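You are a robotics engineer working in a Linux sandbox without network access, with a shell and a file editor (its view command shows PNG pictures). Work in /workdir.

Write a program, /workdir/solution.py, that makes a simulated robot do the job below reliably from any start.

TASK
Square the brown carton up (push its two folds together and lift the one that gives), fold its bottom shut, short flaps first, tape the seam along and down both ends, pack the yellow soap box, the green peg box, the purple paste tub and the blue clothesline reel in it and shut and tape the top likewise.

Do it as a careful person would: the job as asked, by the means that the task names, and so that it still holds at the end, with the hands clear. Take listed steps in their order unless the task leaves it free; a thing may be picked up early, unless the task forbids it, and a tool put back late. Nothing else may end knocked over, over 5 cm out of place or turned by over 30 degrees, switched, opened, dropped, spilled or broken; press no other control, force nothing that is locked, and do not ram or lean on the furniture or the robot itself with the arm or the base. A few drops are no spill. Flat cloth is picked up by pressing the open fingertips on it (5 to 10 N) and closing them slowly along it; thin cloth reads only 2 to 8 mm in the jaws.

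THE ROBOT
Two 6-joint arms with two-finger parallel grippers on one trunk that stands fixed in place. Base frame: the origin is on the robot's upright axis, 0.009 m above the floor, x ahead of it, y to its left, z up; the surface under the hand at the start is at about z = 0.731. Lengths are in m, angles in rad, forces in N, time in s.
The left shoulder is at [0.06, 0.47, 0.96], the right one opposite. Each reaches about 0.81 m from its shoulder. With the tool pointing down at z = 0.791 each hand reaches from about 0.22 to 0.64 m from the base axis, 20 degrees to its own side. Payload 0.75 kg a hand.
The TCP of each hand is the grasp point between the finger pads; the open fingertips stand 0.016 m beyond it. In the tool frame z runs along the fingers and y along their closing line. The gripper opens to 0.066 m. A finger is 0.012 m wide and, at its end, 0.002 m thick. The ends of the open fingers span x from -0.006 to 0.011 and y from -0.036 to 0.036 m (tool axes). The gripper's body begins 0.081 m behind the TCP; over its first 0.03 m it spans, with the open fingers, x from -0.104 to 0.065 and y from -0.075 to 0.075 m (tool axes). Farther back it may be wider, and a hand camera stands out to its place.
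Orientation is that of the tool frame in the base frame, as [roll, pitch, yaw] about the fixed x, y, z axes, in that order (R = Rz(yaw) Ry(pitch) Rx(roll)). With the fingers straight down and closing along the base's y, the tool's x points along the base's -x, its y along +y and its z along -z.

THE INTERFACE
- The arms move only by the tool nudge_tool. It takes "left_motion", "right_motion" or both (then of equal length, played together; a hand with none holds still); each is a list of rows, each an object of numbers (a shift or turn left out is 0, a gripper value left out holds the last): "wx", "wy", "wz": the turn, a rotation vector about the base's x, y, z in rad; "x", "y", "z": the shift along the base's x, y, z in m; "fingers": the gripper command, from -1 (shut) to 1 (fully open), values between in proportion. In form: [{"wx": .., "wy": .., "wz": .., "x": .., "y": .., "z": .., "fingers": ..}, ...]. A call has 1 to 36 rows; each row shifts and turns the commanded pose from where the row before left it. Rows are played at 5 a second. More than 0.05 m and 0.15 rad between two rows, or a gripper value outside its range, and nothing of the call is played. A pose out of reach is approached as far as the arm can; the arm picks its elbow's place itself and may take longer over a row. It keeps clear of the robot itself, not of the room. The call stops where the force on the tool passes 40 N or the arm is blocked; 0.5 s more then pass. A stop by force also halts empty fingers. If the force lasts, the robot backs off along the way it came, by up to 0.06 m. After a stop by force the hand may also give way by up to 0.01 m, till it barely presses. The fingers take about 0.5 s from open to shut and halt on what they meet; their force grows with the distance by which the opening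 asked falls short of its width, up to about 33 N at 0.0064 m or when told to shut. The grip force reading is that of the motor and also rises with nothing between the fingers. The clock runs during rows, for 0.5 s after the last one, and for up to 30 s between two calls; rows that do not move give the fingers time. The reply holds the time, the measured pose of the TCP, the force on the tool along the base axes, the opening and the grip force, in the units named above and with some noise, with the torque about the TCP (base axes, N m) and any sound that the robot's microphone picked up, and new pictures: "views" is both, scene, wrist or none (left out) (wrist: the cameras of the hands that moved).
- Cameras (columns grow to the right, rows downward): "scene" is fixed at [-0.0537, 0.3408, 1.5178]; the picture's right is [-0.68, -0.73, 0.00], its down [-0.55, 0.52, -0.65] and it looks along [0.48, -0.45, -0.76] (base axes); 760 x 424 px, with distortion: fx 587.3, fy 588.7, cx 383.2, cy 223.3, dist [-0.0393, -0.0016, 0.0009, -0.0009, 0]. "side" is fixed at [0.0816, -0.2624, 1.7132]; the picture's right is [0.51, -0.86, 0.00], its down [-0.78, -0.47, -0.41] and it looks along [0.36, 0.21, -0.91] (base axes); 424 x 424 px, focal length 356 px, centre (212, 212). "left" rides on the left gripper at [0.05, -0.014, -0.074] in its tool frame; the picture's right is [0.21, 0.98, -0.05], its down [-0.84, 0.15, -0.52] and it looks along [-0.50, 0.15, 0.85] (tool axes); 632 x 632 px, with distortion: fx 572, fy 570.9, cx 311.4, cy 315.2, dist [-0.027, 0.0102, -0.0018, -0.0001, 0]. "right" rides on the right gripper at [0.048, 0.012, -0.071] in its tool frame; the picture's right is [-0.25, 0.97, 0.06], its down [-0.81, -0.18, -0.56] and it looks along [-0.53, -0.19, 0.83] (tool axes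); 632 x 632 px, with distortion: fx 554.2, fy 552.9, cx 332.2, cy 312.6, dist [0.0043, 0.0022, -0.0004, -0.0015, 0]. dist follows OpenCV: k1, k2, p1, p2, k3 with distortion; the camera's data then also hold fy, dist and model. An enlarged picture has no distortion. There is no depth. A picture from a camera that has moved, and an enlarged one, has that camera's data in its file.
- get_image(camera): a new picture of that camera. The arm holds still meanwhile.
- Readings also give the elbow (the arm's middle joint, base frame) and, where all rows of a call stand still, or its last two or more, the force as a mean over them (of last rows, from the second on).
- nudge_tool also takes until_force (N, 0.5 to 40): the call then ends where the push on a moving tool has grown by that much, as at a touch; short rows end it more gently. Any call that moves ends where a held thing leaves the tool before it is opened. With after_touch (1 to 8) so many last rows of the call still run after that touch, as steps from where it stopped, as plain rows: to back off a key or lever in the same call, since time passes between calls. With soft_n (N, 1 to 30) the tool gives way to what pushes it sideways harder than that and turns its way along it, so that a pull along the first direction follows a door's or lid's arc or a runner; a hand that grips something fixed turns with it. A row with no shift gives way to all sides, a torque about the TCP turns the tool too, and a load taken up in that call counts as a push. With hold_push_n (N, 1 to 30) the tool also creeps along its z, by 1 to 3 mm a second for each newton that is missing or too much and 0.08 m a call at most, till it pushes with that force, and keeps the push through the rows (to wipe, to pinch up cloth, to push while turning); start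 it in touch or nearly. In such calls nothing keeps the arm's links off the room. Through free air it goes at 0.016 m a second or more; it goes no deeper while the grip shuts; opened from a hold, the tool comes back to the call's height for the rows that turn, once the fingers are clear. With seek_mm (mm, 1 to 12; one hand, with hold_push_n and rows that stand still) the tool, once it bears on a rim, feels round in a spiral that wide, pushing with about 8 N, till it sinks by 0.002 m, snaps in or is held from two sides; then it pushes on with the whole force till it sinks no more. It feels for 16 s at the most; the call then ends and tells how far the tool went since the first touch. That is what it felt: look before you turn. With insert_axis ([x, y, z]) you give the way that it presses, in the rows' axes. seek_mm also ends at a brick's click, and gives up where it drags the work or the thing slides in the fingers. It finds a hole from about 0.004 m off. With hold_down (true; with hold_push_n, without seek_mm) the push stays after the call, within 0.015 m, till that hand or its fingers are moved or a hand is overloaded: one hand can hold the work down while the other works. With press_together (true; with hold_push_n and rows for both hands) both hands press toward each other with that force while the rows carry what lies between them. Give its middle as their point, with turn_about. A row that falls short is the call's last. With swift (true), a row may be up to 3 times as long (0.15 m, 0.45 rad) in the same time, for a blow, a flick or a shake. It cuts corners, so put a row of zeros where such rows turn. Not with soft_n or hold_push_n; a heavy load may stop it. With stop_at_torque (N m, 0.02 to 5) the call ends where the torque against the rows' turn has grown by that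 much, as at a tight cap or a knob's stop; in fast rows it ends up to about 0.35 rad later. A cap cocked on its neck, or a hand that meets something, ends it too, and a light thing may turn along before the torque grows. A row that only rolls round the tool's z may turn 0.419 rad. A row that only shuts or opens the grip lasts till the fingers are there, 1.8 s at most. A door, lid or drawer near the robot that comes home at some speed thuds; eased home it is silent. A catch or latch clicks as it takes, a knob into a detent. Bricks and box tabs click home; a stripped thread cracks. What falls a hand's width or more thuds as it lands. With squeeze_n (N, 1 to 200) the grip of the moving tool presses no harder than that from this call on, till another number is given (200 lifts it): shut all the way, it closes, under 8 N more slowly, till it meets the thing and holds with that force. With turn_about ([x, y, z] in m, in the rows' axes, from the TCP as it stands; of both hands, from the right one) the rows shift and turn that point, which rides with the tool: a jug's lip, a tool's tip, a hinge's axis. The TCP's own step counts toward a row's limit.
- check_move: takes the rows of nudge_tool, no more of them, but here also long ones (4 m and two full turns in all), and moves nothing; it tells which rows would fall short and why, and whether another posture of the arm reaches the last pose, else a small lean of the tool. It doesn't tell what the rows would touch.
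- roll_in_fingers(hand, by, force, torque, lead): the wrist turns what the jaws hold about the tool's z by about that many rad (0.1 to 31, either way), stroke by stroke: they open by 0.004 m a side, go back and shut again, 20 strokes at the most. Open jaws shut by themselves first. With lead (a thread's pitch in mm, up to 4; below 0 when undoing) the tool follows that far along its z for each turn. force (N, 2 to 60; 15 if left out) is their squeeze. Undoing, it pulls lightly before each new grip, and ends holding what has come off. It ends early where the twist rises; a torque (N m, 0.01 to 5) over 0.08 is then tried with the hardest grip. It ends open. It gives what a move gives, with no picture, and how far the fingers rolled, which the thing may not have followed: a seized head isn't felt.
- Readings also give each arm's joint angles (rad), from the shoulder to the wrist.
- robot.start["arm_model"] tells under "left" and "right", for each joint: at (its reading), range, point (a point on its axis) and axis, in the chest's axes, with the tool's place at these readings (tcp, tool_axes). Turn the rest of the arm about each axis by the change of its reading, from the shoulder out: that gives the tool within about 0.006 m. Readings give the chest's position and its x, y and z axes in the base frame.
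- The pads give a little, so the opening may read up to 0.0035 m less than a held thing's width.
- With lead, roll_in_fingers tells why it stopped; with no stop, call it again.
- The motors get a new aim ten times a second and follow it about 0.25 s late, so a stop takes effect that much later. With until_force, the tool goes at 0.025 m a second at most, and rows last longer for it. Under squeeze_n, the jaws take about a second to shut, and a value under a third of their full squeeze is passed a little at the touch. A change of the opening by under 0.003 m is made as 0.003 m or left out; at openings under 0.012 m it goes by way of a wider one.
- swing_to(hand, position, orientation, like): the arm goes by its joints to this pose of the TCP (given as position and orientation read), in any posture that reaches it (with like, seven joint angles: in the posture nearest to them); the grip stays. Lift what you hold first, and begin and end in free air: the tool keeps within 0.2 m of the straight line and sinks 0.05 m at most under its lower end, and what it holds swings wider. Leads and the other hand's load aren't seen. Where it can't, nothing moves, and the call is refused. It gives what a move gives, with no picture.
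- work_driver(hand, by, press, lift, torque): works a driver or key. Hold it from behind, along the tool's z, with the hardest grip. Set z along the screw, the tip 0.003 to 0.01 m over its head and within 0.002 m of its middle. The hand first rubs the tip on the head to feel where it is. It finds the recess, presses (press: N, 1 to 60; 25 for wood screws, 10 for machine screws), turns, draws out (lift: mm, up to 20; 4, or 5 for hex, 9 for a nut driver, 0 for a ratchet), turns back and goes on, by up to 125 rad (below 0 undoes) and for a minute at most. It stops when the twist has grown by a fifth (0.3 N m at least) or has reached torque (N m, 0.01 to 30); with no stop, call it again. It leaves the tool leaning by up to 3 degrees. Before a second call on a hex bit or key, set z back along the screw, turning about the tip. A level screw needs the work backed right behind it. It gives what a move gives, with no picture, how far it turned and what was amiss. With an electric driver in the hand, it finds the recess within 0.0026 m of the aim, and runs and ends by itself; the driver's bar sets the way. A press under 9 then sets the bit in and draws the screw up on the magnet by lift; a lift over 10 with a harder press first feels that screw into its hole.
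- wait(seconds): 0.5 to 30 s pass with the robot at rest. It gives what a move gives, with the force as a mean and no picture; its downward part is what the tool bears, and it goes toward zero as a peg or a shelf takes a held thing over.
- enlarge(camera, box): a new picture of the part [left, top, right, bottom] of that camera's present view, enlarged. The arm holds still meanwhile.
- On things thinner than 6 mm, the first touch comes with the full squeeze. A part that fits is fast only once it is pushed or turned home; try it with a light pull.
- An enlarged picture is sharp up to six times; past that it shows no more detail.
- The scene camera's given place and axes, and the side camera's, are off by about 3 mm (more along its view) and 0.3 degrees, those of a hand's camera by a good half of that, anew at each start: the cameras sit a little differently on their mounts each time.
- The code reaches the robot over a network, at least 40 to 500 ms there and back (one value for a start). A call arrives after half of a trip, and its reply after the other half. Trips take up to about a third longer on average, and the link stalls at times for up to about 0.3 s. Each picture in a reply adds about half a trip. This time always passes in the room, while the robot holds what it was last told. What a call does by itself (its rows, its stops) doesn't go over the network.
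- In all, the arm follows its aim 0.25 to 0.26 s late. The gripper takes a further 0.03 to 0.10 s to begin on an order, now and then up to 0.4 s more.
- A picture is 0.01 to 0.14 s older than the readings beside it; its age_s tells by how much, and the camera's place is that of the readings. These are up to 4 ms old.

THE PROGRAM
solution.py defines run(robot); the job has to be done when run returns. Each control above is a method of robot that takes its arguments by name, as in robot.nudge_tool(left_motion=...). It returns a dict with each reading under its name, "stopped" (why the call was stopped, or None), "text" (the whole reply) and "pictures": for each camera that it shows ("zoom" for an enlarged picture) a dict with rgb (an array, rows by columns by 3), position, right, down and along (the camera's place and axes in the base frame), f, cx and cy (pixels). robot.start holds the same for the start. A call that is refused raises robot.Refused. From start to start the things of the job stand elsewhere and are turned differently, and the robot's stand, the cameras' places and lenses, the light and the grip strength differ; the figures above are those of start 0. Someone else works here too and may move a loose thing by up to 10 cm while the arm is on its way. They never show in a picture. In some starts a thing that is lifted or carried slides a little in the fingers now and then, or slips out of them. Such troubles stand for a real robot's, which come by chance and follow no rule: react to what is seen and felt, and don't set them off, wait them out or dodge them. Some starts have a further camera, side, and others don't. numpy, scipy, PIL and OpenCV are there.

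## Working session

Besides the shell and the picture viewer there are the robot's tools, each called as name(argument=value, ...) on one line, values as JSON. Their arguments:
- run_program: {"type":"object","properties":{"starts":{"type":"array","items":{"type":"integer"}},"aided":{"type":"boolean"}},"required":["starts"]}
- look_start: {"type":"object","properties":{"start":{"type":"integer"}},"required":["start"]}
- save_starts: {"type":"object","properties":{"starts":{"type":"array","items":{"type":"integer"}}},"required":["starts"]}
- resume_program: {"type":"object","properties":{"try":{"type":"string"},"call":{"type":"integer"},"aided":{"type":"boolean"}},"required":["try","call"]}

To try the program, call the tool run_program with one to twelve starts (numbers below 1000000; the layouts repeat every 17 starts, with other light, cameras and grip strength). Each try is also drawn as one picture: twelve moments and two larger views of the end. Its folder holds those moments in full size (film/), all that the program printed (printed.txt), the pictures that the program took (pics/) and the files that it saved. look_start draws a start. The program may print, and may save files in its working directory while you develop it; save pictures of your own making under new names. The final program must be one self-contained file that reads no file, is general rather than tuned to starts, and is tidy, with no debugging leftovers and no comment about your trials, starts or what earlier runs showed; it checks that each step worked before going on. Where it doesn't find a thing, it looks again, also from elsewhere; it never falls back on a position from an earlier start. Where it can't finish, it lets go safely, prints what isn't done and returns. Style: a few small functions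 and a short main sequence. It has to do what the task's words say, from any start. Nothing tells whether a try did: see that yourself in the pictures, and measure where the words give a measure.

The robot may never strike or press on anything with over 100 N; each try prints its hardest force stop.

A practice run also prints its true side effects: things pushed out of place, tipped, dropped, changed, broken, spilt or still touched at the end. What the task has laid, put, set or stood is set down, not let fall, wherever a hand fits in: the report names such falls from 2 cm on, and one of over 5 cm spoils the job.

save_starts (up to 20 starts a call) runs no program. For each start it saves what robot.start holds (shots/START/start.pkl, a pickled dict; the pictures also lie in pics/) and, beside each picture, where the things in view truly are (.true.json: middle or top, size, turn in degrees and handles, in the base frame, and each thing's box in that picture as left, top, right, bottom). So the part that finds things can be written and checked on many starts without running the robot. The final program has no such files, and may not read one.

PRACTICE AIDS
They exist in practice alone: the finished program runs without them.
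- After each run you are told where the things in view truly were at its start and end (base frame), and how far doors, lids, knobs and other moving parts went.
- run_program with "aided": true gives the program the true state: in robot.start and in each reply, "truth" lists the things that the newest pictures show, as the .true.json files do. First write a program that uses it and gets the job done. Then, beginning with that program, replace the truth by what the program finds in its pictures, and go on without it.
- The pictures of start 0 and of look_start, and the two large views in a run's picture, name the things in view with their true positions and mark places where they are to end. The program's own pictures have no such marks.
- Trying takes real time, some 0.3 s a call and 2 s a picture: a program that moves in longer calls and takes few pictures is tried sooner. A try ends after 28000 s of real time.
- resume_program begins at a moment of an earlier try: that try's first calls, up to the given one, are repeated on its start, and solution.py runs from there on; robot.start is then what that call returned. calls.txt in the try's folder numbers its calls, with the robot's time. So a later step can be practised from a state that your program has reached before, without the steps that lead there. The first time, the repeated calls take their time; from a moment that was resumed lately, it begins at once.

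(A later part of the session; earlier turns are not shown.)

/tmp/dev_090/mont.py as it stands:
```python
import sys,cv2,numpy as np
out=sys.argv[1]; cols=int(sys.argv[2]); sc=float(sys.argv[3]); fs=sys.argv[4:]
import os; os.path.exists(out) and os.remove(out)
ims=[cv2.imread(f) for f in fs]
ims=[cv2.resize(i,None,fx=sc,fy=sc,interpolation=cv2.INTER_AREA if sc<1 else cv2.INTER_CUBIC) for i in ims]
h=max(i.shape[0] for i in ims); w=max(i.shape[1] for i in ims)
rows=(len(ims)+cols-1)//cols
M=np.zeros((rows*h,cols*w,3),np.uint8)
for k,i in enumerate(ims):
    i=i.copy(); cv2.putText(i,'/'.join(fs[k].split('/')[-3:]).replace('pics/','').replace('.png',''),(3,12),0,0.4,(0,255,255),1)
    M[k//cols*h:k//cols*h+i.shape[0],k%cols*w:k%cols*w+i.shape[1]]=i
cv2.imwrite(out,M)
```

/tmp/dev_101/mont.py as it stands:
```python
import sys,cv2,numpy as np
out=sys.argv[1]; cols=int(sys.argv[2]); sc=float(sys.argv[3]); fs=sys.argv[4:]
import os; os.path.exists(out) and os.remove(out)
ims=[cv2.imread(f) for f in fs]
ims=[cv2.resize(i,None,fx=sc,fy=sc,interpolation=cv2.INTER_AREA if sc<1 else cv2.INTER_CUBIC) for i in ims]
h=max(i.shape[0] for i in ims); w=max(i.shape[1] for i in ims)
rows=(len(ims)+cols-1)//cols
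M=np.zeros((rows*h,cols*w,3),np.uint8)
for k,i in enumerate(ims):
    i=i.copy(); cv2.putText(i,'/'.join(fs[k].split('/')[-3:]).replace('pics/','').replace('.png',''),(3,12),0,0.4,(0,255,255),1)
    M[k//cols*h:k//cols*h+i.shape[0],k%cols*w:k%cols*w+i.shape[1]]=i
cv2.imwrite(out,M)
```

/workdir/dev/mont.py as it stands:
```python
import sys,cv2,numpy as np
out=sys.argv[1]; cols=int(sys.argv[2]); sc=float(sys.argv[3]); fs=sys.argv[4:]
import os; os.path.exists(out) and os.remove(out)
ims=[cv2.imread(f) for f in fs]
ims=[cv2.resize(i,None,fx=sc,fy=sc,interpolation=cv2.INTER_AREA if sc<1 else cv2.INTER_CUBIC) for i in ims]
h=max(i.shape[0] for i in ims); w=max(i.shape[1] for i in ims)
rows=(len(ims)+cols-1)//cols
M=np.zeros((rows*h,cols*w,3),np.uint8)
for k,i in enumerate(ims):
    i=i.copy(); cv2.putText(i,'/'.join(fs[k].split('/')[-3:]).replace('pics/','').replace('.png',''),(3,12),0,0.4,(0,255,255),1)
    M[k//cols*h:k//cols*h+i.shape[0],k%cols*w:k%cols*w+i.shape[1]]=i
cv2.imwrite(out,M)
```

```bash
cd /workdir && cat dev/core.py
```

```text
from contextlib import suppress
from functools import partial
from itertools import product

import cv2
import numpy as np
from numpy.linalg import inv, norm
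from scipy import ndimage
from scipy.spatial.transform import Rotation

# ---------------------------------------------------------------- geometry

X, Y, Z = np.eye(3)
NONE = np.zeros(3)
HANDS = ('left', 'right')


class Failed(Exception):
    """A step could not be done or did not work."""


def vec(*values):
    return np.array(values, float)


def unit(v):
    return np.asarray(v, float) / norm(v, axis=-1, keepdims=True)


def shorten(v, length):
    return v * length / max(length, norm(v))


def rot(axis, degrees):
    return Rotation.from_rotvec(unit(axis) * np.radians(degrees)).as_matrix()


def rotvec(R):
    return Rotation.from_matrix(R).as_rotvec()


def pose(p=(0, 0, 0), R=np.eye(3)):
    """4 x 4 transforms from positions and rotations."""
    T = np.zeros(np.broadcast_shapes(np.shape(p)[:-1], np.shape(R)[:-2]) + (4, 4))
    T[..., :3, :3], T[..., :3, 3], T[..., 3, 3] = R, p, 1
    return T


def place(T, points):
    return np.asarray(points, float) @ T[:3, :3].T + T[:3, 3]


def aim(azimuth, down, roll=0):
    """Tool axes with the fingers toward `azimuth` and `down` degrees below level; at roll 0 its x is underneath."""
    return rot(Z, azimuth) @ rot(Y, 90 + down) @ rot(Z, roll)


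def tip_at(p, R):
    """The tool pose that has the fingertips at p."""
    return pose(np.asarray(p, float) - .016 * R[:, 2], R)


def heading(T):
    return np.degrees(np.arctan2(-T[0, 1], T[1, 1]))


def level(T, height):
    """The upright pose over or under T at the given height."""
    return pose((*T[:2, 3], height), rot(Z, heading(T)))


def blend(A, B, s):
    """Poses at the fractions s of the straight way from A to B."""
    s = np.asarray(s, float)[:, None]
    turn = Rotation.from_rotvec(s * rotvec(B[:3, :3] @ A[:3, :3].T)).as_matrix()
    return pose(A[:3, 3] + s * (B[:3, 3] - A[:3, 3]), turn @ A[:3, :3])


def block(T, low, high):
    """An obstacle: the box between two corners, given in the frame T."""
    return T @ pose((vec(*low) + high) / 2), (vec(*high) - low) / 2


def block_distance(points, blocks):
    """Signed distance from each point to the nearest block; one with only a radius and a half height is a cylinder."""
    best = np.full(points.shape[:-1], 1.)
    for T, half in blocks:
        d = np.abs((points - T[:3, 3]) @ T[:3, :3])
        d = (d if len(half) == 3 else np.stack([norm(d[..., :2], axis=-1), d[..., 2]], -1)) - half
        best = np.minimum(best, norm(np.maximum(d, 0), axis=-1) + np.minimum(d.max(-1), 0))
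    return best


# ---------------------------------------------------------------- arms

UPPER, FORE, HAND, CRANK = .3058, .3, .1998, .1966
LIMITS = np.array([[-3., -1.78, .12, -3., -1.79, -3.], [3., 1.19, 3.05, 3., 2.15, 3.]])
FRICTION = vec(.005, .0085, .0085, .0016, .0025, .004)
SOFTNESS = vec(.0125, .006, .006, .0125, .0125, .035)
PALM = np.array([[x, y, -.098, .021] for x in (-.012, .012) for y in (-.056, -.02, .02, .056)]
                + [[x, y, -.09, .012] for x in (-.018, .018) for y in (-.068, .068)]
                + [[-.092, 0, -.112, .033], [-.05, 0, -.125, .025], [0, 0, -.135, .038], [0, 0, -.17, .036]])
FINGER = np.array([[0, .002, .011, .005], [0, .005, -.002, .009], [0, .007, -.02, .014],
                   [-.015, .009, -.043, .016], [.015, .009, -.043, .016], [0, .008, -.068, .02]])


def turn_about(axis, angles):
    return Rotation.from_rotvec(np.reshape(angles, (-1, 1)) * axis).as_matrix().reshape(np.shape(angles) + (3, 3))


class Arm:
    """Kinematics, droop and outline of one arm, and where it was last sent."""

    def __init__(self, name):
        self.name = name
        self.side = 1 if name == 'left' else -1
        self.shoulder = vec(.06, .47 * self.side, .96)
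        self.signs = vec(-self.side, 1, 1, -self.side, 1, -self.side)
        self.q = self.sent = self.sure = self.holds_seam = None
        self.offset, self.lead = np.zeros(6), np.zeros(6)
        self.opening, self.push, self.push_at = .066, NONE, .016 * Z
        self.load, self.mass, self.mass_at = np.zeros((0, 4)), 0., NONE

    def links(self, q):
        """Tool pose, elbow and wrist at the joint angles q."""
        base = turn_about(Z, q[..., 0])
        elbow = self.shoulder + UPPER * (base @ turn_about(Y, q[..., 1] + CRANK))[..., 2]
        fore = base @ turn_about(Y, q[..., 1] + q[..., 2])
        wrist = elbow + FORE * fore[..., 2]
        R = fore @ turn_about(Z, q[..., 3]) @ turn_about(Y, q[..., 4]) @ turn_about(Z, q[..., 5])
        return pose(wrist + HAND * R[..., 2], R), elbow, wrist

    def tool(self, q=None):
        return self.links(self.q if q is None else q)[0]

    def postures(self, T):
        """Both wrist postures for each tool pose; NaN where it is out of reach."""
        d = T[..., :3, 3] - HAND * T[..., :3, 2] - self.shoulder
        r = norm(d, axis=-1)
        near = np.clip(r, .1, UPPER + FORE - .004)
        waist, slope = np.arctan2(d[..., 1], d[..., 0]), np.arccos(d[..., 2] / r)
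        upper = slope - np.arccos((UPPER ** 2 + near ** 2 - FORE ** 2) / (2 * UPPER * near)) - CRANK
        fore = slope + np.arccos((FORE ** 2 + near ** 2 - UPPER ** 2) / (2 * FORE * near))
        M = np.swapaxes(turn_about(Z, waist) @ turn_about(Y, fore), -1, -2) @ T[..., :3, :3]
        bend = np.where(r == near, np.arccos(np.clip(M[..., 2, 2], -1, 1)), np.nan)
        return np.stack([np.stack([waist, upper, fore - upper, np.arctan2(s * M[..., 1, 2], s * M[..., 0, 2]), s * bend,
                                   np.arctan2(s * M[..., 2, 1], -s * M[..., 2, 0])], -1) for s in (1, -1)], -2)

    def trace(self, poses, q):
        """The joint path that follows the poses without a jump from q on, or None."""
        options = self.postures(poses)
        if np.isnan(options).any():
            return None
        path = []
        for pair in options:
            steps = (pair - q + np.pi) % (2 * np.pi) - np.pi
            q = q + steps[np.argmin(np.abs(steps).sum(1))]
            path.append(q)
        path = np.array(path)
        return path if (path > LIMITS[0]).all() and (path < LIMITS[1]).all() else None

    def droop(self, q):
        """How far the soft joints yield to the weight of the arm and its load, and to its push."""
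        T, elbow, wrist = self.links(q + 1e-5 * np.eye(7, 6))
        own = .027 * elbow[:, 2] + .033 * wrist[:, 2] + .007 * T[:, 2, 2]
        work = 9.81 * self.mass * T[:, 2] @ np.r_[self.mass_at, 1] + T[:, :3] @ np.r_[self.push_at, 1] @ self.push
        return ((own[6] - own[:6]) + SOFTNESS * (work[6] - work[:6])) / 1e-5

    def give(self):
        """The matrix of how far the point of push yields to a newton."""
        points = self.tool(self.q + 1e-5 * np.eye(7, 6))[:, :3] @ np.r_[self.push_at, 1]
        J = (points[:6] - points[6]).T / 1e-5
        return J * SOFTNESS @ J.T

    def strain(self, q):
        """The torque with which the load's weight would swivel it between the pads."""
        R = self.tool(q)[..., :3, :3]
        return 9.81 * self.mass * R[..., 2, :] @ np.cross(Y, self.mass_at - .01 * Z)

    def balls(self, q, opening=None):
        """Centres and radii of balls that cover the fingers, the hand, its load and the arm."""
        half = (self.opening if opening is None else opening) / 2
        fingers = [(FINGER + [0, half, 0, 0]) * [1, s, 1, 1] for s in (1, -1)]
        local = np.vstack(fingers + [PALM, [[.052, -.013 * self.side, -.078, .016]], self.load])
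        T, elbow, wrist = self.links(np.atleast_2d(q))
        centres = np.einsum('nij,kj->nki', T[:, :3, :3], local[:, :3]) + T[:, None, :3, 3]
        s = np.linspace(0, 1, 7)[:, None]
        limbs = [wrist[:, None] * (1 - s) + elbow[:, None] * s, elbow[:, None] * (1 - s[1:]) + self.shoulder * s[1:]]
        return np.concatenate([centres] + limbs, 1), np.r_[local[:, 3], np.full(11, .04), .06, .08]


def apart(a, b):
    """Least distance between two sets of balls at each point of a path."""
    return (norm(a[0][:, :, None] - b[0][:, None], axis=-1) - a[1][:, None] - b[1]).min((1, 2))


def gap(balls, blocks, other=None):
    """Least clearance, at each point of a path, from the blocks, from the own upper arm and from other balls."""
    centres, radii = balls
    own = apart((centres[:, :-13], radii[:-13]), (centres[:, -5::2], radii[-5::2])) - .04
    least = np.minimum((block_distance(centres, blocks) - radii).min(1), own)
    return least if other is None else np.minimum(least, apart(balls, other) - .01)


def fine(strokes):
    """Cuts the hands' equally long lists of poses into short steps; also gives the indices of the corners."""
    out = {hand: [poses[0][None]] for hand, poses in strokes.items()}
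    corners = [0]
    for i in range(1, len(next(iter(strokes.values())))):
        size = max(max(norm(s[i][:3, 3] - s[i - 1][:3, 3]) / .012,
                       norm(rotvec(s[i][:3, :3] @ s[i - 1][:3, :3].T)) / .06) for s in strokes.values())
        n = int(size) + 1
        for hand, s in strokes.items():
            out[hand].append(blend(s[i - 1], s[i], np.arange(1, n + 1) / n))
        corners.append(corners[-1] + n)
    return {hand: np.concatenate(parts) for hand, parts in out.items()}, corners


class Motion:
    """Plans and plays the motions of both arms."""

    def __init__(self, robot):
        self.robot = robot
        self.reply, self.heard = robot.start, ''
        self.arms = {hand: Arm(hand) for hand in HANDS}
        self.random = np.random.default_rng(0)
        for hand in HANDS:
            self.resync(hand)

    def call(self, name, **arguments):
        reply = getattr(self.robot, name)(**arguments)
        if 'left_position' in reply:
            self.reply = reply
        self.heard += str(reply.get('heard', ''))
        return reply

    def rest(self, seconds):
        for _ in range(seconds // 20):
            self.call('wait', seconds=20)

    def reading(self, hand):
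        return pose(self.reply[hand + '_position'], Rotation.from_euler('xyz', self.reply[hand + '_orientation']).as_matrix())

    def joints(self, hand):
        """The true joint angles: the readings corrected by the motors' offsets."""
        arm = self.arms[hand]
        return np.delete(self.reply[hand + '_joint angles'], 2) * arm.signs + arm.offset

    def measured(self, hand):
        return self.arms[hand].tool(self.joints(hand))

    def force(self, hand):
        return vec(*self.reply[hand + '_ft_force'])

    def width(self, hand):
        return self.reply[hand + '_grip_width']

    def tool(self, hand):
        return self.arms[hand].tool()

    def other(self, hand):
        arm = self.arms[HANDS[hand == 'left']]
        return arm.balls(arm.q)

    def resync(self, hand):
        """After a stop the arm's command is what holds it where it was measured."""
        arm = self.arms[hand]
        arm.q, arm.lead, arm.push = self.joints(hand), np.zeros(6), NONE
        arm.sent, arm.sure = arm.tool(arm.q - arm.offset - arm.droop(arm.q)), False

    def halted(self, moving):
        """A stop ends what both arms were told; one that was not moving takes up its push again."""
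        before = {hand: (arm.q, arm.push) for hand, arm in self.arms.items() if hand not in moving and arm.push.any()}
        for hand in HANDS:
            self.resync(hand)
        for hand, (q, push) in before.items():
            self.play({hand: np.array([self.arms[hand].q, q])}, push={hand: push})

    def swing(self, hand, q):
        """Sends an arm in free air outright to a nearby posture. False if that was refused or stopped."""
        arm = self.arms[hand]
        motors = q - arm.offset - arm.droop(q)
        T = arm.tool(motors)
        try:
            reply = self.call('swing_to', hand=hand, position=T[:3, 3].tolist(),
                              orientation=Rotation.from_matrix(T[:3, :3]).as_euler('xyz').tolist(),
                              like=np.insert(motors * arm.signs, 2, 0).tolist())
        except self.robot.Refused:
            return False
        arm.q, arm.sent, arm.lead, arm.sure = q, T, np.zeros(6), True
        if reply['stopped']:
            self.halted([hand])
        return arm.sure

    def play(self, paths, corners=None, speed=.2, grip=None, push=None, **options):
        """Plays equally long joint paths, leading them by the joints' droop and friction. False if it was stopped."""
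        cost = 1e-6
        for hand, path in paths.items():
            T = self.arms[hand].tool(path)
            turn = norm(rotvec(T[1:, :3, :3] @ np.swapaxes(T[:-1, :3, :3], 1, 2)), axis=1)
            shift = norm(np.diff(T[:, :3, 3], axis=0), axis=1)
            cost = np.maximum(cost, np.max([shift / min(speed / 5, .034), turn / min(speed * 1.2, .1),
                                            np.abs(np.diff(path, axis=0)).max(1) / .12], 0))
        pushes = {hand: (self.arms[hand].push, (push or {}).get(hand, self.arms[hand].push)) for hand in paths}
        cost = np.maximum(cost, max(norm(b - a) for a, b in pushes.values()) / 2.5 / len(cost))
        clock = np.r_[0, np.cumsum(cost)]
        marks = clock[[0, -1] if corners is None else corners]
        ticks = np.concatenate([np.linspace(a, b, int(b - a) + 2)[1:] for a, b in zip(marks, marks[1:])])
        for part in np.array_split(ticks, (len(ticks) + 35) // 36):
            rows = {hand + '_motion': [] for hand in paths}
            for (hand, path), tick in product(paths.items(), part):
                self.arms[hand].push = np.average(pushes[hand], 0, (clock[-1] - tick, tick))
                q = np.array([np.interp(tick, clock, joint) for joint in path.T])
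                rows[hand + '_motion'].append(self.row(hand, q, (grip or {}).get(hand)))
            reply = self.call('nudge_tool', **rows, **options)
            if reply['stopped']:
                self.halted(paths)
                if 'left the tool' in reply['text'] and any(self.arms[hand].mass for hand in paths):
                    raise Failed('a thing has slipped out of the fingers')
                return False
            if 'out of reach' in reply['text']:
                for hand in paths:
                    self.resync(hand)
                return False
        return True

    def row(self, hand, q, opening):
        """The row of nudge_tool that takes the arm on to q."""
        arm = self.arms[hand]
        arm.lead = np.clip(arm.lead + .7 * (q - arm.q), -FRICTION, FRICTION)
        T = arm.tool(q - arm.offset - arm.droop(q) + arm.lead)
        shift, turn = shorten(T[:3, 3] - arm.sent[:3, 3], .049), shorten(rotvec(T[:3, :3] @ arm.sent[:3, :3].T), .149)
        row = dict(zip(('x', 'y', 'z', 'wx', 'wy', 'wz'), map(float, np.r_[shift, turn])))
        arm.q, arm.sent = q, pose(arm.sent[:3, 3] + shift, Rotation.from_rotvec(turn).as_matrix() @ arm.sent[:3, :3])
        if opening is not None:
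            arm.opening, row['fingers'] = opening, float(np.clip(opening / .033 - 1, -1, 1))
        return row

    def move(self, strokes, speed=.12, **options):
        """Straight moves through the given poses, both hands in step. False if it was stopped."""
        count = max(map(len, strokes.values()))
        poses, corners = fine({hand: [self.tool(hand), *s] + [s[-1]] * (count - len(s)) for hand, s in strokes.items()})
        paths = {hand: self.arms[hand].trace(poses[hand], self.arms[hand].q) for hand in poses}
        if any(path is None for path in paths.values()):
            raise Failed('a pose is out of reach')
        return self.play(paths, corners, speed, **options)

    def press(self, push):
        """Changes the forces with which the hands push where they stand; if that is stopped, they push less."""
        poses = {hand: [self.tool(hand)] for hand in push}
        if not self.move(poses, push=push):
            self.move(poses, .05, push={hand: .7 * force for hand, force in push.items()})

    def leave(self, hand, T, *shifts):
        """Ends a hand's push and moves it away by the shifts, which are given in the axes of T."""
        if self.arms[hand].push.any():
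            self.press({hand: NONE})
        self.arms[hand].holds_seam = False
        self.move({hand: [pose(T[:3, :3] @ shift) @ self.tool(hand) for shift in shifts]})

    def lag(self, hand):
        """From where the point of push is to where it should be."""
        at = self.arms[hand].push_at
        return place(self.tool(hand), at) - place(self.measured(hand), at)

    def follow(self, strokes, limit=8., speed=.06, bear=NONE, **options):
        """Moves pose by pose with the force `bear`, and across it with a limited push that makes up for the lag."""
        across = np.eye(3) - np.outer(bear, bear) / max(bear @ bear, 1e-9)
        for i in range(max(map(len, strokes.values()))):
            push = {}
            for hand in strokes:
                arm = self.arms[hand]
                more = np.linalg.solve(arm.give() + .0012 * np.eye(3), across @ self.lag(hand))
                push[hand] = bear + shorten(across @ (arm.push + more), limit)
            if not self.move({hand: [s[min(i, len(s) - 1)]] for hand, s in strokes.items()}, speed, push=push, **options):
                return False
        return True

    def settle(self, hand):
        """Creeps against the joints' friction till the fingertips truly are as high as they should be."""
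        height = place(self.tool(hand), .016 * Z)[2]
        for _ in range(16):
            error = height - place(self.measured(hand), .016 * Z)[2]
            print(f'{error * 1e3:.1f}', end=' ')  # dev
            if abs(error) < .0005:
                return
            self.move({hand: [pose(np.copysign(max(.6 * abs(error), .0008), error) * Z) @ self.tool(hand)]})

    def grip(self, openings, **options):
        rows = {hand + '_motion': [self.row(hand, self.arms[hand].q, w) for _ in range(3)] for hand, w in openings.items()}
        if self.call('nudge_tool', **rows, **options)['stopped']:
            self.halted(())

    def choose(self, hand, candidates, blocks, opening=None, other=None, enough=.025, from_here=False):
        """Of (cost, stroke) pairs, the stroke that the arm follows best; gives its cost, poses and joint path."""
        arm, best = self.arms[hand], (np.inf, None, None)
        for cost, stroke in sorted(candidates, key=lambda c: c[0]):
            if cost >= best[0]:
                break
            poses = fine({hand: [arm.tool()] * from_here + stroke})[0][hand]
            for q in [arm.q] if from_here else arm.postures(poses[0]):
                path = arm.trace(poses, q)
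                if path is None:
                    continue
                total = (cost + 20 * max(0, .15 - np.min([path - LIMITS[0], LIMITS[1] - path]))
                         + 4 * max(0, np.abs(np.diff(path, axis=0)).max(initial=0) - .2) + .05 * np.abs(q - arm.q).max()
                         + 20 * max(0, .3 - np.abs(path[:, 4]).min())
                         + np.interp(norm(arm.links(path)[2] - arm.shoulder, axis=1).max(), (.58, .592, .602), (0, 1.2, 5)))
                if total < best[0]:
                    total += 200 * max(0, enough - gap(arm.balls(path, opening), blocks, other).min())
                if total < best[0]:
                    best = total, stroke, path
        return best

    def swept(self, hand, poses):
        """The balls that an arm fills on its way through the poses."""
        arm = self.arms[hand]
        path = arm.trace(fine({hand: [arm.tool()] + poses})[0][hand], arm.q)
        centres, radii = arm.balls(arm.q if path is None else path[::3])
        return centres.reshape(1, -1, 3), np.tile(radii, len(centres)) - .01

    def route(self, hand, goal, blocks):
        """A joint path to the posture `goal` that keeps clear of the blocks and the other arm and spares the grip."""
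        arm, other = self.arms[hand], self.other(hand)
        ends = np.array([arm.q, goal])
        spare, strains = gap(arm.balls(ends), blocks, other), np.r_[-.13, .13, arm.strain(ends)]

        def line(a, b):
            return np.linspace(a, b, int(np.max(np.abs(b - a) / vec(.03, .03, .04, .08, .08, .1))) + 2)

        def free(a, b):
            path = line(a, b)
            if np.ptp(np.r_[strains, arm.strain(path)]) > np.ptp(strains) + .01:
                return False
            away = np.abs((path[:, None] - ends) * vec(1, 1, 1, .4, .4, .4)).max(2)
            needed = np.minimum(.03, (spare - .003 + .06 * away).min(1))
            return all((gap(arm.balls(path[k::4]), blocks, other) > needed[k::4]).all() for k in (0, 2, 1, 3) if k < len(path))

        trees = [[(arm.q,)], [(goal,)]]
        chain = (arm.q, goal) if free(arm.q, goal) else None
        for attempt in range(1500):
            if chain:
                return np.concatenate([line(a, b) for a, b in zip(chain, chain[1:])])
            grown, far = trees[attempt % 2], trees[1 - attempt % 2]
            q = ends[0] + np.repeat(self.random.random(2), 3) * (ends[1] - ends[0]) - vec(0, .3, .1, 0, 0, 0)
            q = np.clip(q + self.random.normal(size=6) * vec(.2, .2, .2, .3, .4, .3) * min(2.5, .5 + attempt / 80), *LIMITS)
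            q[2] = max(q[2], .7)
            branch = min(grown, key=lambda b: norm(b[-1] - q) + .3 * len(b))
            q = next((p for p in (q, (q + 2 * branch[-1]) / 3) if free(branch[-1], p)), None)
            if q is not None:
                grown.append(branch + (q,))
                twig = min(far, key=lambda b: norm(b[-1] - q))
                if free(q, twig[-1]):
                    chain = (grown[-1] + twig[::-1])[::-1 if attempt % 2 else 1]
        raise Failed(f'the {hand} arm finds no free way')

    def travel(self, hand, goal, blocks, speed=.2):
        """Takes the arm through free air to the posture `goal`; it swings by its joints where the wrist is straight."""
        arm = self.arms[hand]

        def cover(part):
            if abs(part[0, 4]) < .15 and all(self.swing(hand, q) for q in part[::-8][::-1]):
                return True
            return self.play({hand: np.vstack([arm.q, part[np.abs(part - arm.q).sum(1).argmin():]])}, speed=speed)

        for _ in range(3):
            path = self.route(hand, goal, blocks)
            parts = np.split(path, np.flatnonzero(np.diff(np.abs(path[:, 4]) < .15)) + 1)
            if all(map(cover, parts)) and np.abs(self.joints(hand) - goal).max() < .8:
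                if not arm.sure:
                    self.swing(hand, goal)
                return
            self.resync(hand)
        raise Failed(f'the {hand} arm does not get to its place')
```

```bash
cd /workdir && ls runs/126_start66 | head -80 | tr '\n' ' '; cat dev/pic.py; python3 dev/pic.py /tmp/m.png 3 0.8 126_start66:335,340,352
```

```text
calls.txt film film.png log.txt look119.jpg look125.jpg look133.jpg look138.jpg look143.jpg look150.jpg look154.jpg look181.jpg look207.jpg look228.jpg look253.jpg look272.jpg look276.jpg look282.jpg look293.jpg look302.jpg look309.jpg look314.jpg look318.jpg look323.jpg look328.jpg look335.jpg look340.jpg look352.jpg look359.jpg look364.jpg look375.jpg look379.jpg look389.jpg look400.jpg look407.jpg look412.jpg look417.jpg look421.jpg look426.jpg look430.jpg look435.jpg look440.jpg look444.jpg look449.jpg look453.jpg look458.jpg look463.jpg look468.jpg look473.jpg look478.jpg look482.jpg look487.jpg look492.jpg look496.jpg look501.jpg look505.jpg look510.jpg look515.jpg look519.jpg look56.jpg look69.jpg look73.jpg look84.jpg look90.jpg pics printed.txt solution.py st """pic.py out cols scale RUN:call ... : montage of the pictures taken at calls"""
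import sys,glob,subprocess
def path(run,n):
    d=glob.glob(f'/workdir/runs/{run}')[0]; c=[int(l.split()[0]) for l in open(d+'/calls.txt') if 'get_image' in l or 'enlarge' in l]
    f=sorted([p for p in glob.glob(d+'/pics/*.png') if not p.split('/')[-1].startswith('000_')],key=lambda p:int(p.split('/')[-1].split('_')[0]))
    return f[min(range(len(c)),key=lambda i:abs(c[i]-int(n)))]
if __name__=='__main__':
    subprocess.run(['python3','/workdir/dev/mont.py',*sys.argv[1:4],*[path(a.split(':')[0],n) for a in sys.argv[4:] for n in a.split(':')[1].split(',')]])
```

View /workdir/runs/126_start66/look340.jpg

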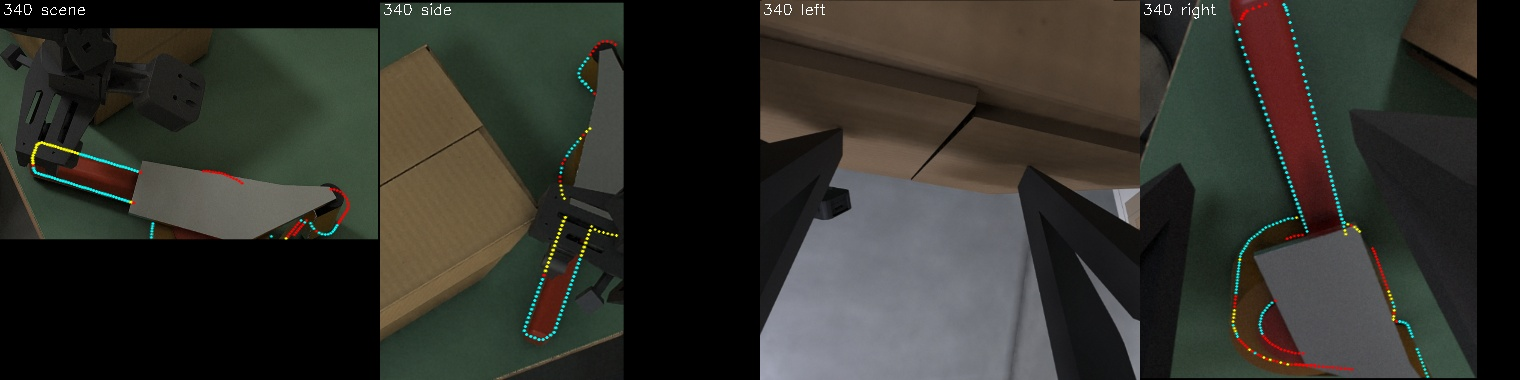

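```bash
cd /workdir && sed -n '/^ *335 /,/^ *352 /p' runs/126_start66/log.txt | cut -c1-220; sed -n 336,347p runs/126_start66/calls.txt | cut -c1-200; ls /tmp/dump | grep 126_start66 | tr '\n' ' '; sed -n '/^class Bench/,$p' dev/vision.py
```

```text
   335 look gun q0.75 (271 -441)143 err (-7 -5 1)(-8 -4 -14)
   340 look gun q0.78 (276 -439)143 err (-4 -5 -2)(-4 -6 -17)
[341] stopped in row 5 (right hand): the force on the tool passed its limit at 43 N (the readings are from after the stop)
[343] stopped in row 6 (right hand): the force on the tool passed its limit at 55 N (the readings are from after the stop)
!! 346 the gun cannot be gripped ['tape_bottom:575', 'tape:467', 'take_gun:312', 'right_gun:288', 'hoist_gun:250']
   place gun [ 414. -745.] 48 1.3 [0.  0.5 0.2]
   352 look carton q0.83 (375 -233)18 err (-7 -3 -4) r(-0 -0 -0) -2/-2 79/86 90/90 79/79 96/95
336 727.0 s nudge_tool
337 727.1 s enlarge
338 727.3 s enlarge
339 727.5 s get_image
340 727.7 s get_image
341 730.1 s nudge_tool
342 731.9 s nudge_tool
343 733.6 s nudge_tool
344 735.2 s nudge_tool
345 736.5 s nudge_tool
346 737.9 s nudge_tool
347 739.3 s nudge_tool
126_start66_119.pkl 126_start66_125.pkl 126_start66_133.pkl 126_start66_138.pkl 126_start66_143.pkl 126_start66_150.pkl 126_start66_154.pkl 126_start66_181.pkl 126_start66_207.pkl 126_start66_228.pkl 126_start66_253.pkl 126_start66_272.pkl 126_start66_276.pkl 126_start66_282.pkl 126_start66_293.pkl 126_start66_302.pkl 126_start66_309.pkl 126_start66_314.pkl 126_start66_318.pkl 126_start66_323.pkl 126_start66_328.pkl 126_start66_335.pkl 126_start66_340.pkl 126_start66_352.pkl 126_start66_359.pkl 126_start66_364.pkl 126_start66_375.pkl 126_start66_379.pkl 126_start66_389.pkl 126_start66_400.pkl 126_start66_407.pkl 126_start66_412.pkl 126_start66_417.pkl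 126_start66_421.pkl 126_start66_426.pkl 126_start66_430.pkl 126_start66_435.pkl 126_start66_440.pkl 126_start66_444.pkl 126_start66_449.pkl 126_start66_453.pkl 126_start66_458.pkl 126_start66_463.pkl 126_start66_468.pkl 126_start66_473.pkl 126_start66_478.pkl 126_start66_482.pkl 126_start66_487.pkl 126_start66_492.pkl 126_start66_496.pkl 126_start66_501.pkl 126_start66_505.pkl 126_start66_510.pkl 126_start66_515.pkl 126_start66_519.pkl 126_start66_56.pkl 126_start66_69.pkl 126_start66_73.pkl 126_start66_84.pkl 126_start66_90.pkl class Bench(Motion):
    """The robot with its cameras and with what it knows of the things on the table."""

    def __init__(self, robot):
        super().__init__(robot)
        self.first = {camera: View(camera, picture) for camera, picture in robot.start['pictures'].items()}
        self.fixed = [camera for camera in self.first if camera not in HANDS]
        self.mounts = {hand: inv(self.reading(hand)) @ self.first[hand].T for hand in HANDS}
        self.errors = {camera: np.zeros(6) for camera in self.first}
        self.things, self.walls, self.table, self.edge = {}, [], None, None
        for view in self.first.values():
            self.register(view)

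    def register(self, view):
        view.given = self.joints(view.camera) - self.arms[view.camera].offset if view.camera in HANDS else view.T
        self.locate(view)
        view.hide([arm.balls(self.joints(hand), self.width(hand)) for hand, arm in self.arms.items()])
        view.blocks = self.screens()
        return view

    def screens(self):
        """The blocks of each thing that may hide another."""
        return {name: list(thing.blocks(False)) for name, thing in self.things.items() if name not in ('board', 'leaflet')}

    def locate(self, view):
        """Puts a view's camera where it truly was, as far as the robot's errors are known."""
        error = twist(self.errors[view.camera])
        if view.camera in HANDS:
            arm = self.arms[view.camera]
            view.T = arm.tool(view.given + arm.offset) @ self.mounts[view.camera] @ error
        else:
            view.T = pose(view.given[:3, 3]) @ error @ pose(R=view.given[:3, :3])

    def view(self, camera, thing=None):
        """A new picture; that of a fixed camera is enlarged round the thing."""
        if thing and camera in self.fixed:
            uv = self.first[camera].project(thing.corners())
            margin = 50 if thing.hand else 20
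            box = np.clip([uv.min(0) - margin, uv.max(0) + margin], 0, self.first[camera].hidden.shape[::-1]).astype(int)
            if np.ptp(box, axis=0).min() > 30:
                picture = self.call('enlarge', camera=camera, box=box.ravel().tolist())['pictures']['zoom']
                return self.register(View(camera, picture))
        return self.register(View(camera, self.call('get_image', camera=camera)['pictures'][camera]))

    def views(self, thing, enlarged=True):
        """New pictures from the fixed cameras and from the hands' cameras that face the thing."""
        for held in filter(lambda t: t.hand, self.things.values()):
            held.T = self.measured(held.hand) @ inv(held.grip)
        hands = [hand for hand in HANDS if hand == thing.hand
                 or np.mean(unit(place(inv(self.measured(hand) @ self.mounts[hand]), thing.corners()))[:, 2] > .85) > .2]
        return [self.view(camera, enlarged and thing) for camera in self.fixed + hands]

    def room(self, *but):
        """The obstacles: the table, the wall, the robot's shelf and the things not held; what is named may be touched."""
        blocks = [block(np.eye(4), (0, -1.2, .5), (1.5, 1.2, self.table - .01 * ('table' in but))),
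                  block(pose(SHELF_EDGE), (-.5, -.6, -.06), (0, .6, 0))]
        for name, thing in self.things.items():
            if name == 'leaflet':
                blocks.append(block(thing.T @ pose(R=rot(Y, 28.7)), (0, -.21, 0), (.03, .21, .3)))
            elif name not in but and not thing.hand:
                blocks += thing.blocks(name != 'gun')
        return blocks + self.walls

    def map_table(self, views):
        """Finds the table's edge from its colour and from the things on it; its right end touches a wall."""
        grid = np.insert(np.dstack(np.mgrid[.1:1.1:.01, -1.2:.6:.01]), 2, self.table, 2)
        bare = sum(sample(view.evidence('table'), view.project(grid)) for view in views) > 0
        points = [grid[ndimage.binary_opening(bare, iterations=3)]] + [thing.corners() for thing in self.things.values()]
        self.edge = cv2.convexHull(np.float32(np.vstack(points)[:, :2]))
        corners, ahead = cv2.approxPolyDP(self.edge, .015, True)[:, 0], self.things['leaflet'].T[:2, 0]
        start, (x, y) = max(zip(corners, np.roll(corners, -1, 0) - corners), key=lambda side: side[1] @ ahead - .8 * norm(side[1]))
        self.walls = [block(pose((*start, 0), turn_about(Z, np.arctan2(y, x))), (-.6, -.3, 0), (1, 0, 2))]

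    def crowding(self, thing, enough, overhang=0, but=()):
        """The cost of a thing's standing over the table's edge or near to something else."""
        corners = thing.corners()
        points = np.vstack([corners + s / 4 * (np.roll(corners, n, 0) - corners) for s, n in product(range(4), (1, 2, 4))])
        inside = min(cv2.pointPolygonTest(self.edge, corner[:2], True) for corner in corners)
        return 300 * (max(0, -inside - overhang) + max(0, enough - block_distance(points, self.room(thing.name, *but)[1:]).min()))

    def best_place(self, thing, places, costs, limit=np.inf):
        """Of (cost, pose) pairs, the pose of the thing at which the sum of what `costs` yields is least."""
        now, best = thing.T, (limit, None)
        for total, thing.T in sorted(places, key=lambda p: p[0]):
            terms = costs(thing.T)
            while total < best[0] and (term := next(terms, None)) is not None:
                total += term
            best = min(best, (total, thing.T), key=lambda b: b[0])
        if best[1] is not None: thing.T = best[1]; print('   place', thing.name[:6], (thing.T[:2, 3] * 1e3).round(), round(np.degrees(np.arctan2(thing.T[1, 0], thing.T[0, 0]))), round(best[0], 1), np.round(list(costs(thing.T)), 1))  # dev
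        thing.T = now
        if best[1] is None:
            raise Failed(f'there is no place for the {thing.name}')
        return best[1]

    def rate(self, hand, candidates, opening, but=('carton',), enough=.01):
        """The cost of the best of the strokes."""
        return self.choose(hand, candidates, self.room(*but), opening, None, enough)[0]

    def go(self, hand, candidates, opening=None, but=('carton',), enough=.01, other=None):
        """Takes a hand to the start of the best stroke, which may touch the things named in `but`; gives the stroke."""
        _, stroke, path = self.choose(hand, candidates, self.room(*but), opening, other, enough)
        if path is None:
            raise Failed(f'the {hand} hand cannot reach its work')
        idle = self.arms[HANDS[hand == 'left']]
        if not (idle.mass or idle.push.any()) and apart(self.arms[hand].balls(path), self.other(hand)).min() < .015:
            import traceback; print('   park', idle.name, round(1e3 * apart(self.arms[hand].balls(path), self.other(hand)).min()), *[f.name for f in traceback.extract_stack()[-4:-2]])  # dev
            self.park(idle.name)
        if opening not in (None, self.arms[hand].opening):
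            self.grip({hand: opening})
        self.travel(hand, path[0], self.room())
        return stroke

    def park(self, hand):
        """Takes a hand out of the way, to its own side."""
        side = self.arms[hand].side
        places = [(0, [pose((x, .42 * side, 1.05), aim(-20 * side, 70))]) for x in (.3, .36)]
        self.travel(hand, self.choose(hand, places, self.room())[2][0], self.room())

    def onward(self, hand, candidates):
        """The best of the strokes on the carton that the hand can go straight on to."""
        stroke = self.choose(hand, candidates, self.room('carton'), enough=.01, from_here=True)[1]
        if stroke is None:
            raise Failed(f'the {hand} hand cannot reach its work')
        return stroke

    def approach(self, hand, thing, strokes, opening):
        """Goes to the start of one of the strokes() on a thing, and again if the thing is then seen elsewhere."""
        for _ in range(4):
            stroke, before = self.go(hand, strokes(), opening, (thing.name,), .003), thing.T
            try:
                if self.look(thing) < .01:
                    return list(thing.T @ inv(before) @ stroke)
            except Failed:
                self.find(hand, thing, .14, range(-45, 46, 9))
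        raise Failed(f'the {thing.name} does not stay in its place')

    def drag(self, hand, thing, spot, end, force):
        """Sets the fingertips on or behind a thing, at a spot given in its frame, and draws them to the point `end`."""
        def strokes():
            start = place(thing.T, spot)
            way = (start + .05 * Z, *np.linspace(start, end, 4), end + .05 * Z)
            return [((90 - down) / 10, [tip_at(p, aim(-self.arms[hand].side * azimuth, down)) for p in way])
                    for azimuth, down in product((0, 25, 50, 90), (90, 75, 60, 45, 35))]

        stroke = self.approach(hand, thing, strokes, 0)
        self.follow({hand: stroke[1:-1]}, 8, .03, -force * Z)
        self.move({hand: stroke[-1:]}, .05, push={hand: NONE})
        thing.T = pose(end - place(thing.T, spot)) @ thing.T
        self.discover(thing, self.views(thing, False), .08, range(-30, 31, 6))
        self.look(thing)

    def watch(self, hand, thing, turn=0, roll=0, down=50, distance=.4):
        """Takes a hand to where its camera sees the thing and where it hides little of it from the fixed cameras."""
        arm, corners, candidates = self.arms[hand], thing.corners(), []
        x, y, _ = corners.mean(0) - arm.shoulder
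        screens = [screen for name, blocks in self.screens().items() if name != thing.name for screen in blocks]
        for more_turn, more_down, nearer in product((0, -20, 20, -40, 40), (0, -15, 15, -30), (0, .08, -.08)):
            R = aim(np.degrees(np.arctan2(y, x)) + turn + more_turn, down + more_down, roll + 90)
            T = pose(corners.mean(0), R) @ pose((nearer - distance) * Z, rot(X, -2)) @ inv(self.mounts[hand])
            q = arm.postures(T)[0]
            if not np.isnan(q).any():
                eyes = [self.first[camera].T[:3, 3] for camera in self.fixed]
                hidden = np.mean([covers(arm.balls(q), eye, corners - eye) for eye in eyes])
                hidden += screened(place(T, self.mounts[hand][:3, 3]), corners, screens).mean()
                candidates.append((abs(more_turn) / 40 + abs(more_down) / 40 + abs(nearer) * 5 + 4 * hidden, [T]))
        self.go(hand, candidates, .066, (), .04, self.other(hand))

    def calibrate(self, views):
        """Finds the joints' offsets and the cameras' true places from views of the flat carton."""
        def cameras(values):
            values = values.reshape(-1, 6)
            self.errors = dict(zip(self.errors, values[2:]))
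            for arm, offset in zip(self.arms.values(), values):
                arm.q, arm.offset = arm.q + offset - arm.offset, offset
            for view in [*views, *self.first.values()]:
                self.locate(view)

        spread = [(.01, .01, .006, 0, 0, .03) + (0,) * 6] + 2 * [(.01, .01, .01, .025, .025, .025)]
        spread += [np.repeat((.0017, .003) if camera in HANDS else (.004, .005), 3) for camera in self.errors]
        return self.things['carton'].fit(views, np.concatenate(spread), .06, cameras)

    def discover(self, thing, views, radius, turns, forms=()):
        """Searches the views for a thing on the table; gives the share of its outline that is confirmed."""
        thing.search(views, radius, turns, np.clip(np.ptp(thing.corners(), axis=0).max() / 25, .008, .015))
        self.things[thing.name] = thing
        return thing.fit(views, ON_TABLE + forms)

    def find(self, hand, thing, radius, turns, forms=()):
        """Looks for a thing from one place after another."""
        centre, form = thing.T, thing.form
        for turn, down in ((0, 65), (40, 50), (-40, 50)):
            self.watch(hand, thing, turn, down=down)
            if self.discover(thing, self.views(thing, False), radius, turns, forms) > SURE:
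                return
            thing.T, thing.form = centre, form
        raise Failed(f'the {thing.name} is not to be seen')

    def look(self, thing, forms=(), spread=ON_TABLE):
        """Sees anew where a thing is, also if it has been moved; gives how far it is from where it was expected."""
        def fitted():
            return thing.fit(self.views(thing), spread + forms, .03), thing.T, thing.form

        before, expected = (SURE, thing.T, thing.form), thing.corners()
        seen = [before, fitted()]
        if seen[1][0] < .7:
            _, thing.T, thing.form = before
            self.discover(thing, self.views(thing, False), .12, range(-30, 31, 10), tuple(3 * vec(*forms)))
            seen.append(fitted())
        sure, thing.T, thing.form = max(seen, key=lambda s: s[0])
        if sure == SURE:
            raise Failed(f'the {thing.name} is not as expected')
        return norm(thing.corners() - expected, axis=1).mean()

    def carry(self, hand, thing, mass, mass_at=NONE):
        """Makes the thing that a hand has shut on that hand's load."""
        thing.hand, thing.grip = hand, inv(thing.T) @ self.measured(hand)
        self.arms[hand].mass, self.arms[hand].mass_at = mass, place(inv(thing.grip), mass_at)

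    def check_grip(self, thing, push_at=NONE, guesses=()):
        """Sees how a thing lies in the fingers; gives the tool's pose in its frame, less the arm's present error."""
        def cameras(values):
            errors.append(tool @ twist(values) @ inv(tool))
            for view in filter(lambda v: v.camera != arm.name, views):
                self.locate(view)
                view.T = inv(errors[-1]) @ view.T

        def fitted(grip):
            thing.T, thing.grip = tool @ inv(grip), grip
            return thing.fit(views, np.r_[IN_HAND, 0 * thing.form, OF_HAND], .03, cameras), thing.T, errors[-1]

        arm, errors = self.arms[thing.hand], []
        if self.width(thing.hand) < .012:
            raise Failed(f'the {thing.name} is not in the hand')
        views, tool = self.views(thing), self.measured(thing.hand)
        for view in views:
            view.hidden &= view.camera != arm.name or thing.name in GOODS
        _, thing.T, error = max(map(fitted, (thing.grip, *guesses)), key=lambda seen: seen[0])
        thing.q = _  # dev
        thing.grip, corners = inv(thing.T) @ tool, thing.corners()
        plates = [place(thing.T @ T, cuboid(-half, half)) for T, half in SCREENS.get(thing.name, ())]
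        arm.load = np.insert(place(inv(tool), np.vstack([corners[::len(corners) // 50 * 2 + 1], *plates])), 3, .003, 1)
        arm.push_at, thing.T = place(inv(thing.grip), push_at), error @ thing.T
        return inv(thing.T) @ tool

    def release(self, thing, opening, height):
        """Lets go of a thing, which comes to stand at the given height."""
        arm = self.arms[thing.hand]
        thing.T, thing.hand = level(arm.tool() @ inv(thing.grip), height), None
        arm.load, arm.mass, arm.push, arm.push_at = np.zeros((0, 4)), 0., NONE, .016 * Z
        self.grip({arm.name: min(opening, .066)}, squeeze_n=200)
```

```bash
cd /workdir && cat dev/exp.py; dev/l 126_start81 395 640 | grep -v '^reach\|^place gun' | cut -c1-150
```

```text
"""experiment from a dump"""
from log import *
import log,job3
from job3 import *
def load(robot,name):
    Log.out=sys.stdout; sys.stdout=open('log.txt','w',1)
    b=pickle.load(open(f'/tmp/dump/{name}.pkl','rb'))[0]; b.first=pickle.load(open(glob.glob(f"/workdir/runs/*_{name.split('_')[1]}/st/*.pkl")[0],'rb'))[1].first
    b.robot,b.reply=robot,robot.start; b.upd(robot.start)
    if 'left_position' not in robot.start: b.call('wait',seconds=.5)
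    return b
400 carton q0.97 (326 -233)22 err (-1 0 -1) r(0 0 0) -2/-2 88/90 90/90 87/90 92/92
tint 62 61 61 61 61 60 60 62 61 60 58 58 58 58 57 57 56 55 56 54 53 53 87 14 0
!! 404 the tape has a gap ['tape_bottom:575', 'tape:477']
412 carton q0.96 (327 -233)23 err (0 1 -1) r(0 0 0) -2/-2 91/90 90/90 87/90 92/92
tint 62 61 61 60 61 60 60 61 60 59 59 57 57 58 56 57 56 53 53 39 40 41 87 1 0
422 carton q0.92 (327 -234)23 err (0 -1 0) r(0 0 1) -1/-2 91/90 90/90 89/90 92/92
tint 62 61 61 61 61 60 60 62 61 61 59 57 57 58 57 57 56 56 56 39 40 41 87 9 0
432 carton q0.97 (325 -232)23 err (-2 1 -1) r(0 0 0) -2/-2 89/90 90/90 87/90 92/92
tint 63 61 61 61 61 60 60 62 61 61 59 57 57 58 57 57 56 56 56 54 54 53 87 9 0
440 carton q0.97 (325 -233)22 err (-1 0 -1) r(0 0 0) -3/-2 88/90 90/90 86/90 92/92
444 carton q0.97 (325 -233)22 err (-1 0 -1) r(0 0 0) -2/-2 88/90 91/90 86/90 91/92
seam lag [-2.  0. -2.]
456 carton q0.97 (325 -232)23 err (-2 1 0) r(0 0 0) -2/-2 91/90 90/90 91/90 91/92
462 gun q0.95 (351 -550)-54 err (2 -3 -1)(-1 -4 -1)
473 held(47 -3 -2)a33 w22 gun q0.72 (372 -574)-59 err (-1 4 -4)(-5 1 -5)
[475] thud / stopped in row 6 (right hand): the held thing left the tool
!! 476 a thing has slipped out of the fingers ['tape_bottom:575', 'tape:469', 'go:50', 'go:424', 'travel:469', 'cover:464', 'play:54', 'play:319']
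483 carton q0.97 (326 -231)23 err (1 -1 -2) r(0 0 0) -2/-2 90/90 90/90 90/90 91/92
490 found 0.23 up[ 0. -1.] gun q0.11 (177 -184)86 err (-251 280 -509)(-369 13 -281)
495 found 0.82 up[ 0. -1.] gun q0.00 (577 -654)-2 err (149 -190 -509)(-140 -177 -281)
500 found 0.78 up[ 0. -1.] gun q0.25 (577 -657)-2 err (149 -193 -508)(-141 -179 -281)
505 gun q0.85 (580 -646)2 err (-1 11 6)(-7 -11 -9)
!! 511 the gun cannot be gripped ['tape_bottom:575', 'tape:467', 'take_gun:312', 'right_gun:288', 'hoist_gun:250']
515 carton q0.98 (327 -231)23 err (1 -1 -3) r(0 0 0) -3/-2 89/90 90/90 90/90 90/92
521 found 0.77 up[ 0. -1.] gun q0.00 (581 -664)-3 err (-3 -2 6)(-2 0 -9)
526 found 0.72 up[ 0. -1.] gun q0.31 (582 -673)-4 err (-2 -11 6)(-1 -7 -9)
531 gun q0.90 (586 -667)0 err (-1 10 6)(-5 -9 -9)
!! 537 the gun cannot be gripped ['tape_bottom:575', 'tape:467', 'take_gun:312', 'right_gun:288', 'hoist_gun:250']
541 carton q0.98 (327 -232)23 err (1 -1 -3) r(0 0 0) -3/-2 88/90 90/90 89/90 90/92
547 found 0.78 up[ 0. -1.] gun q0.00 (585 -685)-5 err (-5 -5 6)(-4 -5 -9)
552 found 0.70 up[ 0. -1.] gun q0.19 (587 -692)-5 err (-3 -12 6)(-1 -9 -9)
557 gun q0.89 (593 -687)-2 err (1 11 6)(-4 -5 -9)
!! 563 the gun cannot be gripped ['tape_bottom:575', 'tape:467', 'take_gun:312', 'right_gun:288', 'hoist_gun:250']
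567 carton q0.98 (327 -232)23 err (1 -1 -3) r(0 0 0) -3/-2 88/90 90/90 89/90 90/92
573 found 0.77 up[ 0. -1.] gun q0.00 (594 -705)-7 err (-4 -3 5)(-3 -1 -10)
578 found 0.71 up[ 0. -1.] gun q0.23 (595 -713)-7 err (-3 -11 5)(-2 -7 -10)
583 gun q0.78 (607 -710)-4 err (7 10 6)(1 -10 -9)
587 gun q0.72 (608 -712)-3 err (8 9 5)(2 -11 -10)
!! 593 the gun cannot be gripped ['tape_bottom:575', 'tape:467', 'take_gun:312', 'right_gun:288', 'hoist_gun:250']
597 carton q0.98 (327 -232)23 err (2 -1 -3) r(0 0 0) -3/-2 88/90 90/90 89/90 90/92
603 found 0.84 up[ 0. -1.] gun q0.00 (597 -725)-9 err (-6 -1 6)(-5 0 -9)
608 found 0.78 up[ 0. -1.] gun q0.25 (599 -725)-9 err (-4 -1 5)(-3 -1 -10)
613 gun q0.79 (610 -716)-5 err (7 8 5)(3 -10 -10)
617 gun q0.75 (611 -715)-4 err (8 9 5)(3 -12 -10)
!! 623 the gun cannot be gripped ['tape_bottom:575', 'tape:467', 'take_gun:312', 'right_gun:288', 'hoist_gun:250']
627 carton q0.98 (327 -232)23 err (2 -1 -3) r(0 0 0) -3/-2 88/90 89/90 89/90 90/92
633 found 0.80 up[ 0. -1.] gun q0.00 (601 -725)-9 err (-5 0 5)(-7 0 -10)
638 found 0.75 up[ 0. -1.] gun q0.24 (602 -726)-9 err (-4 -1 5)(-6 -1 -10)
```

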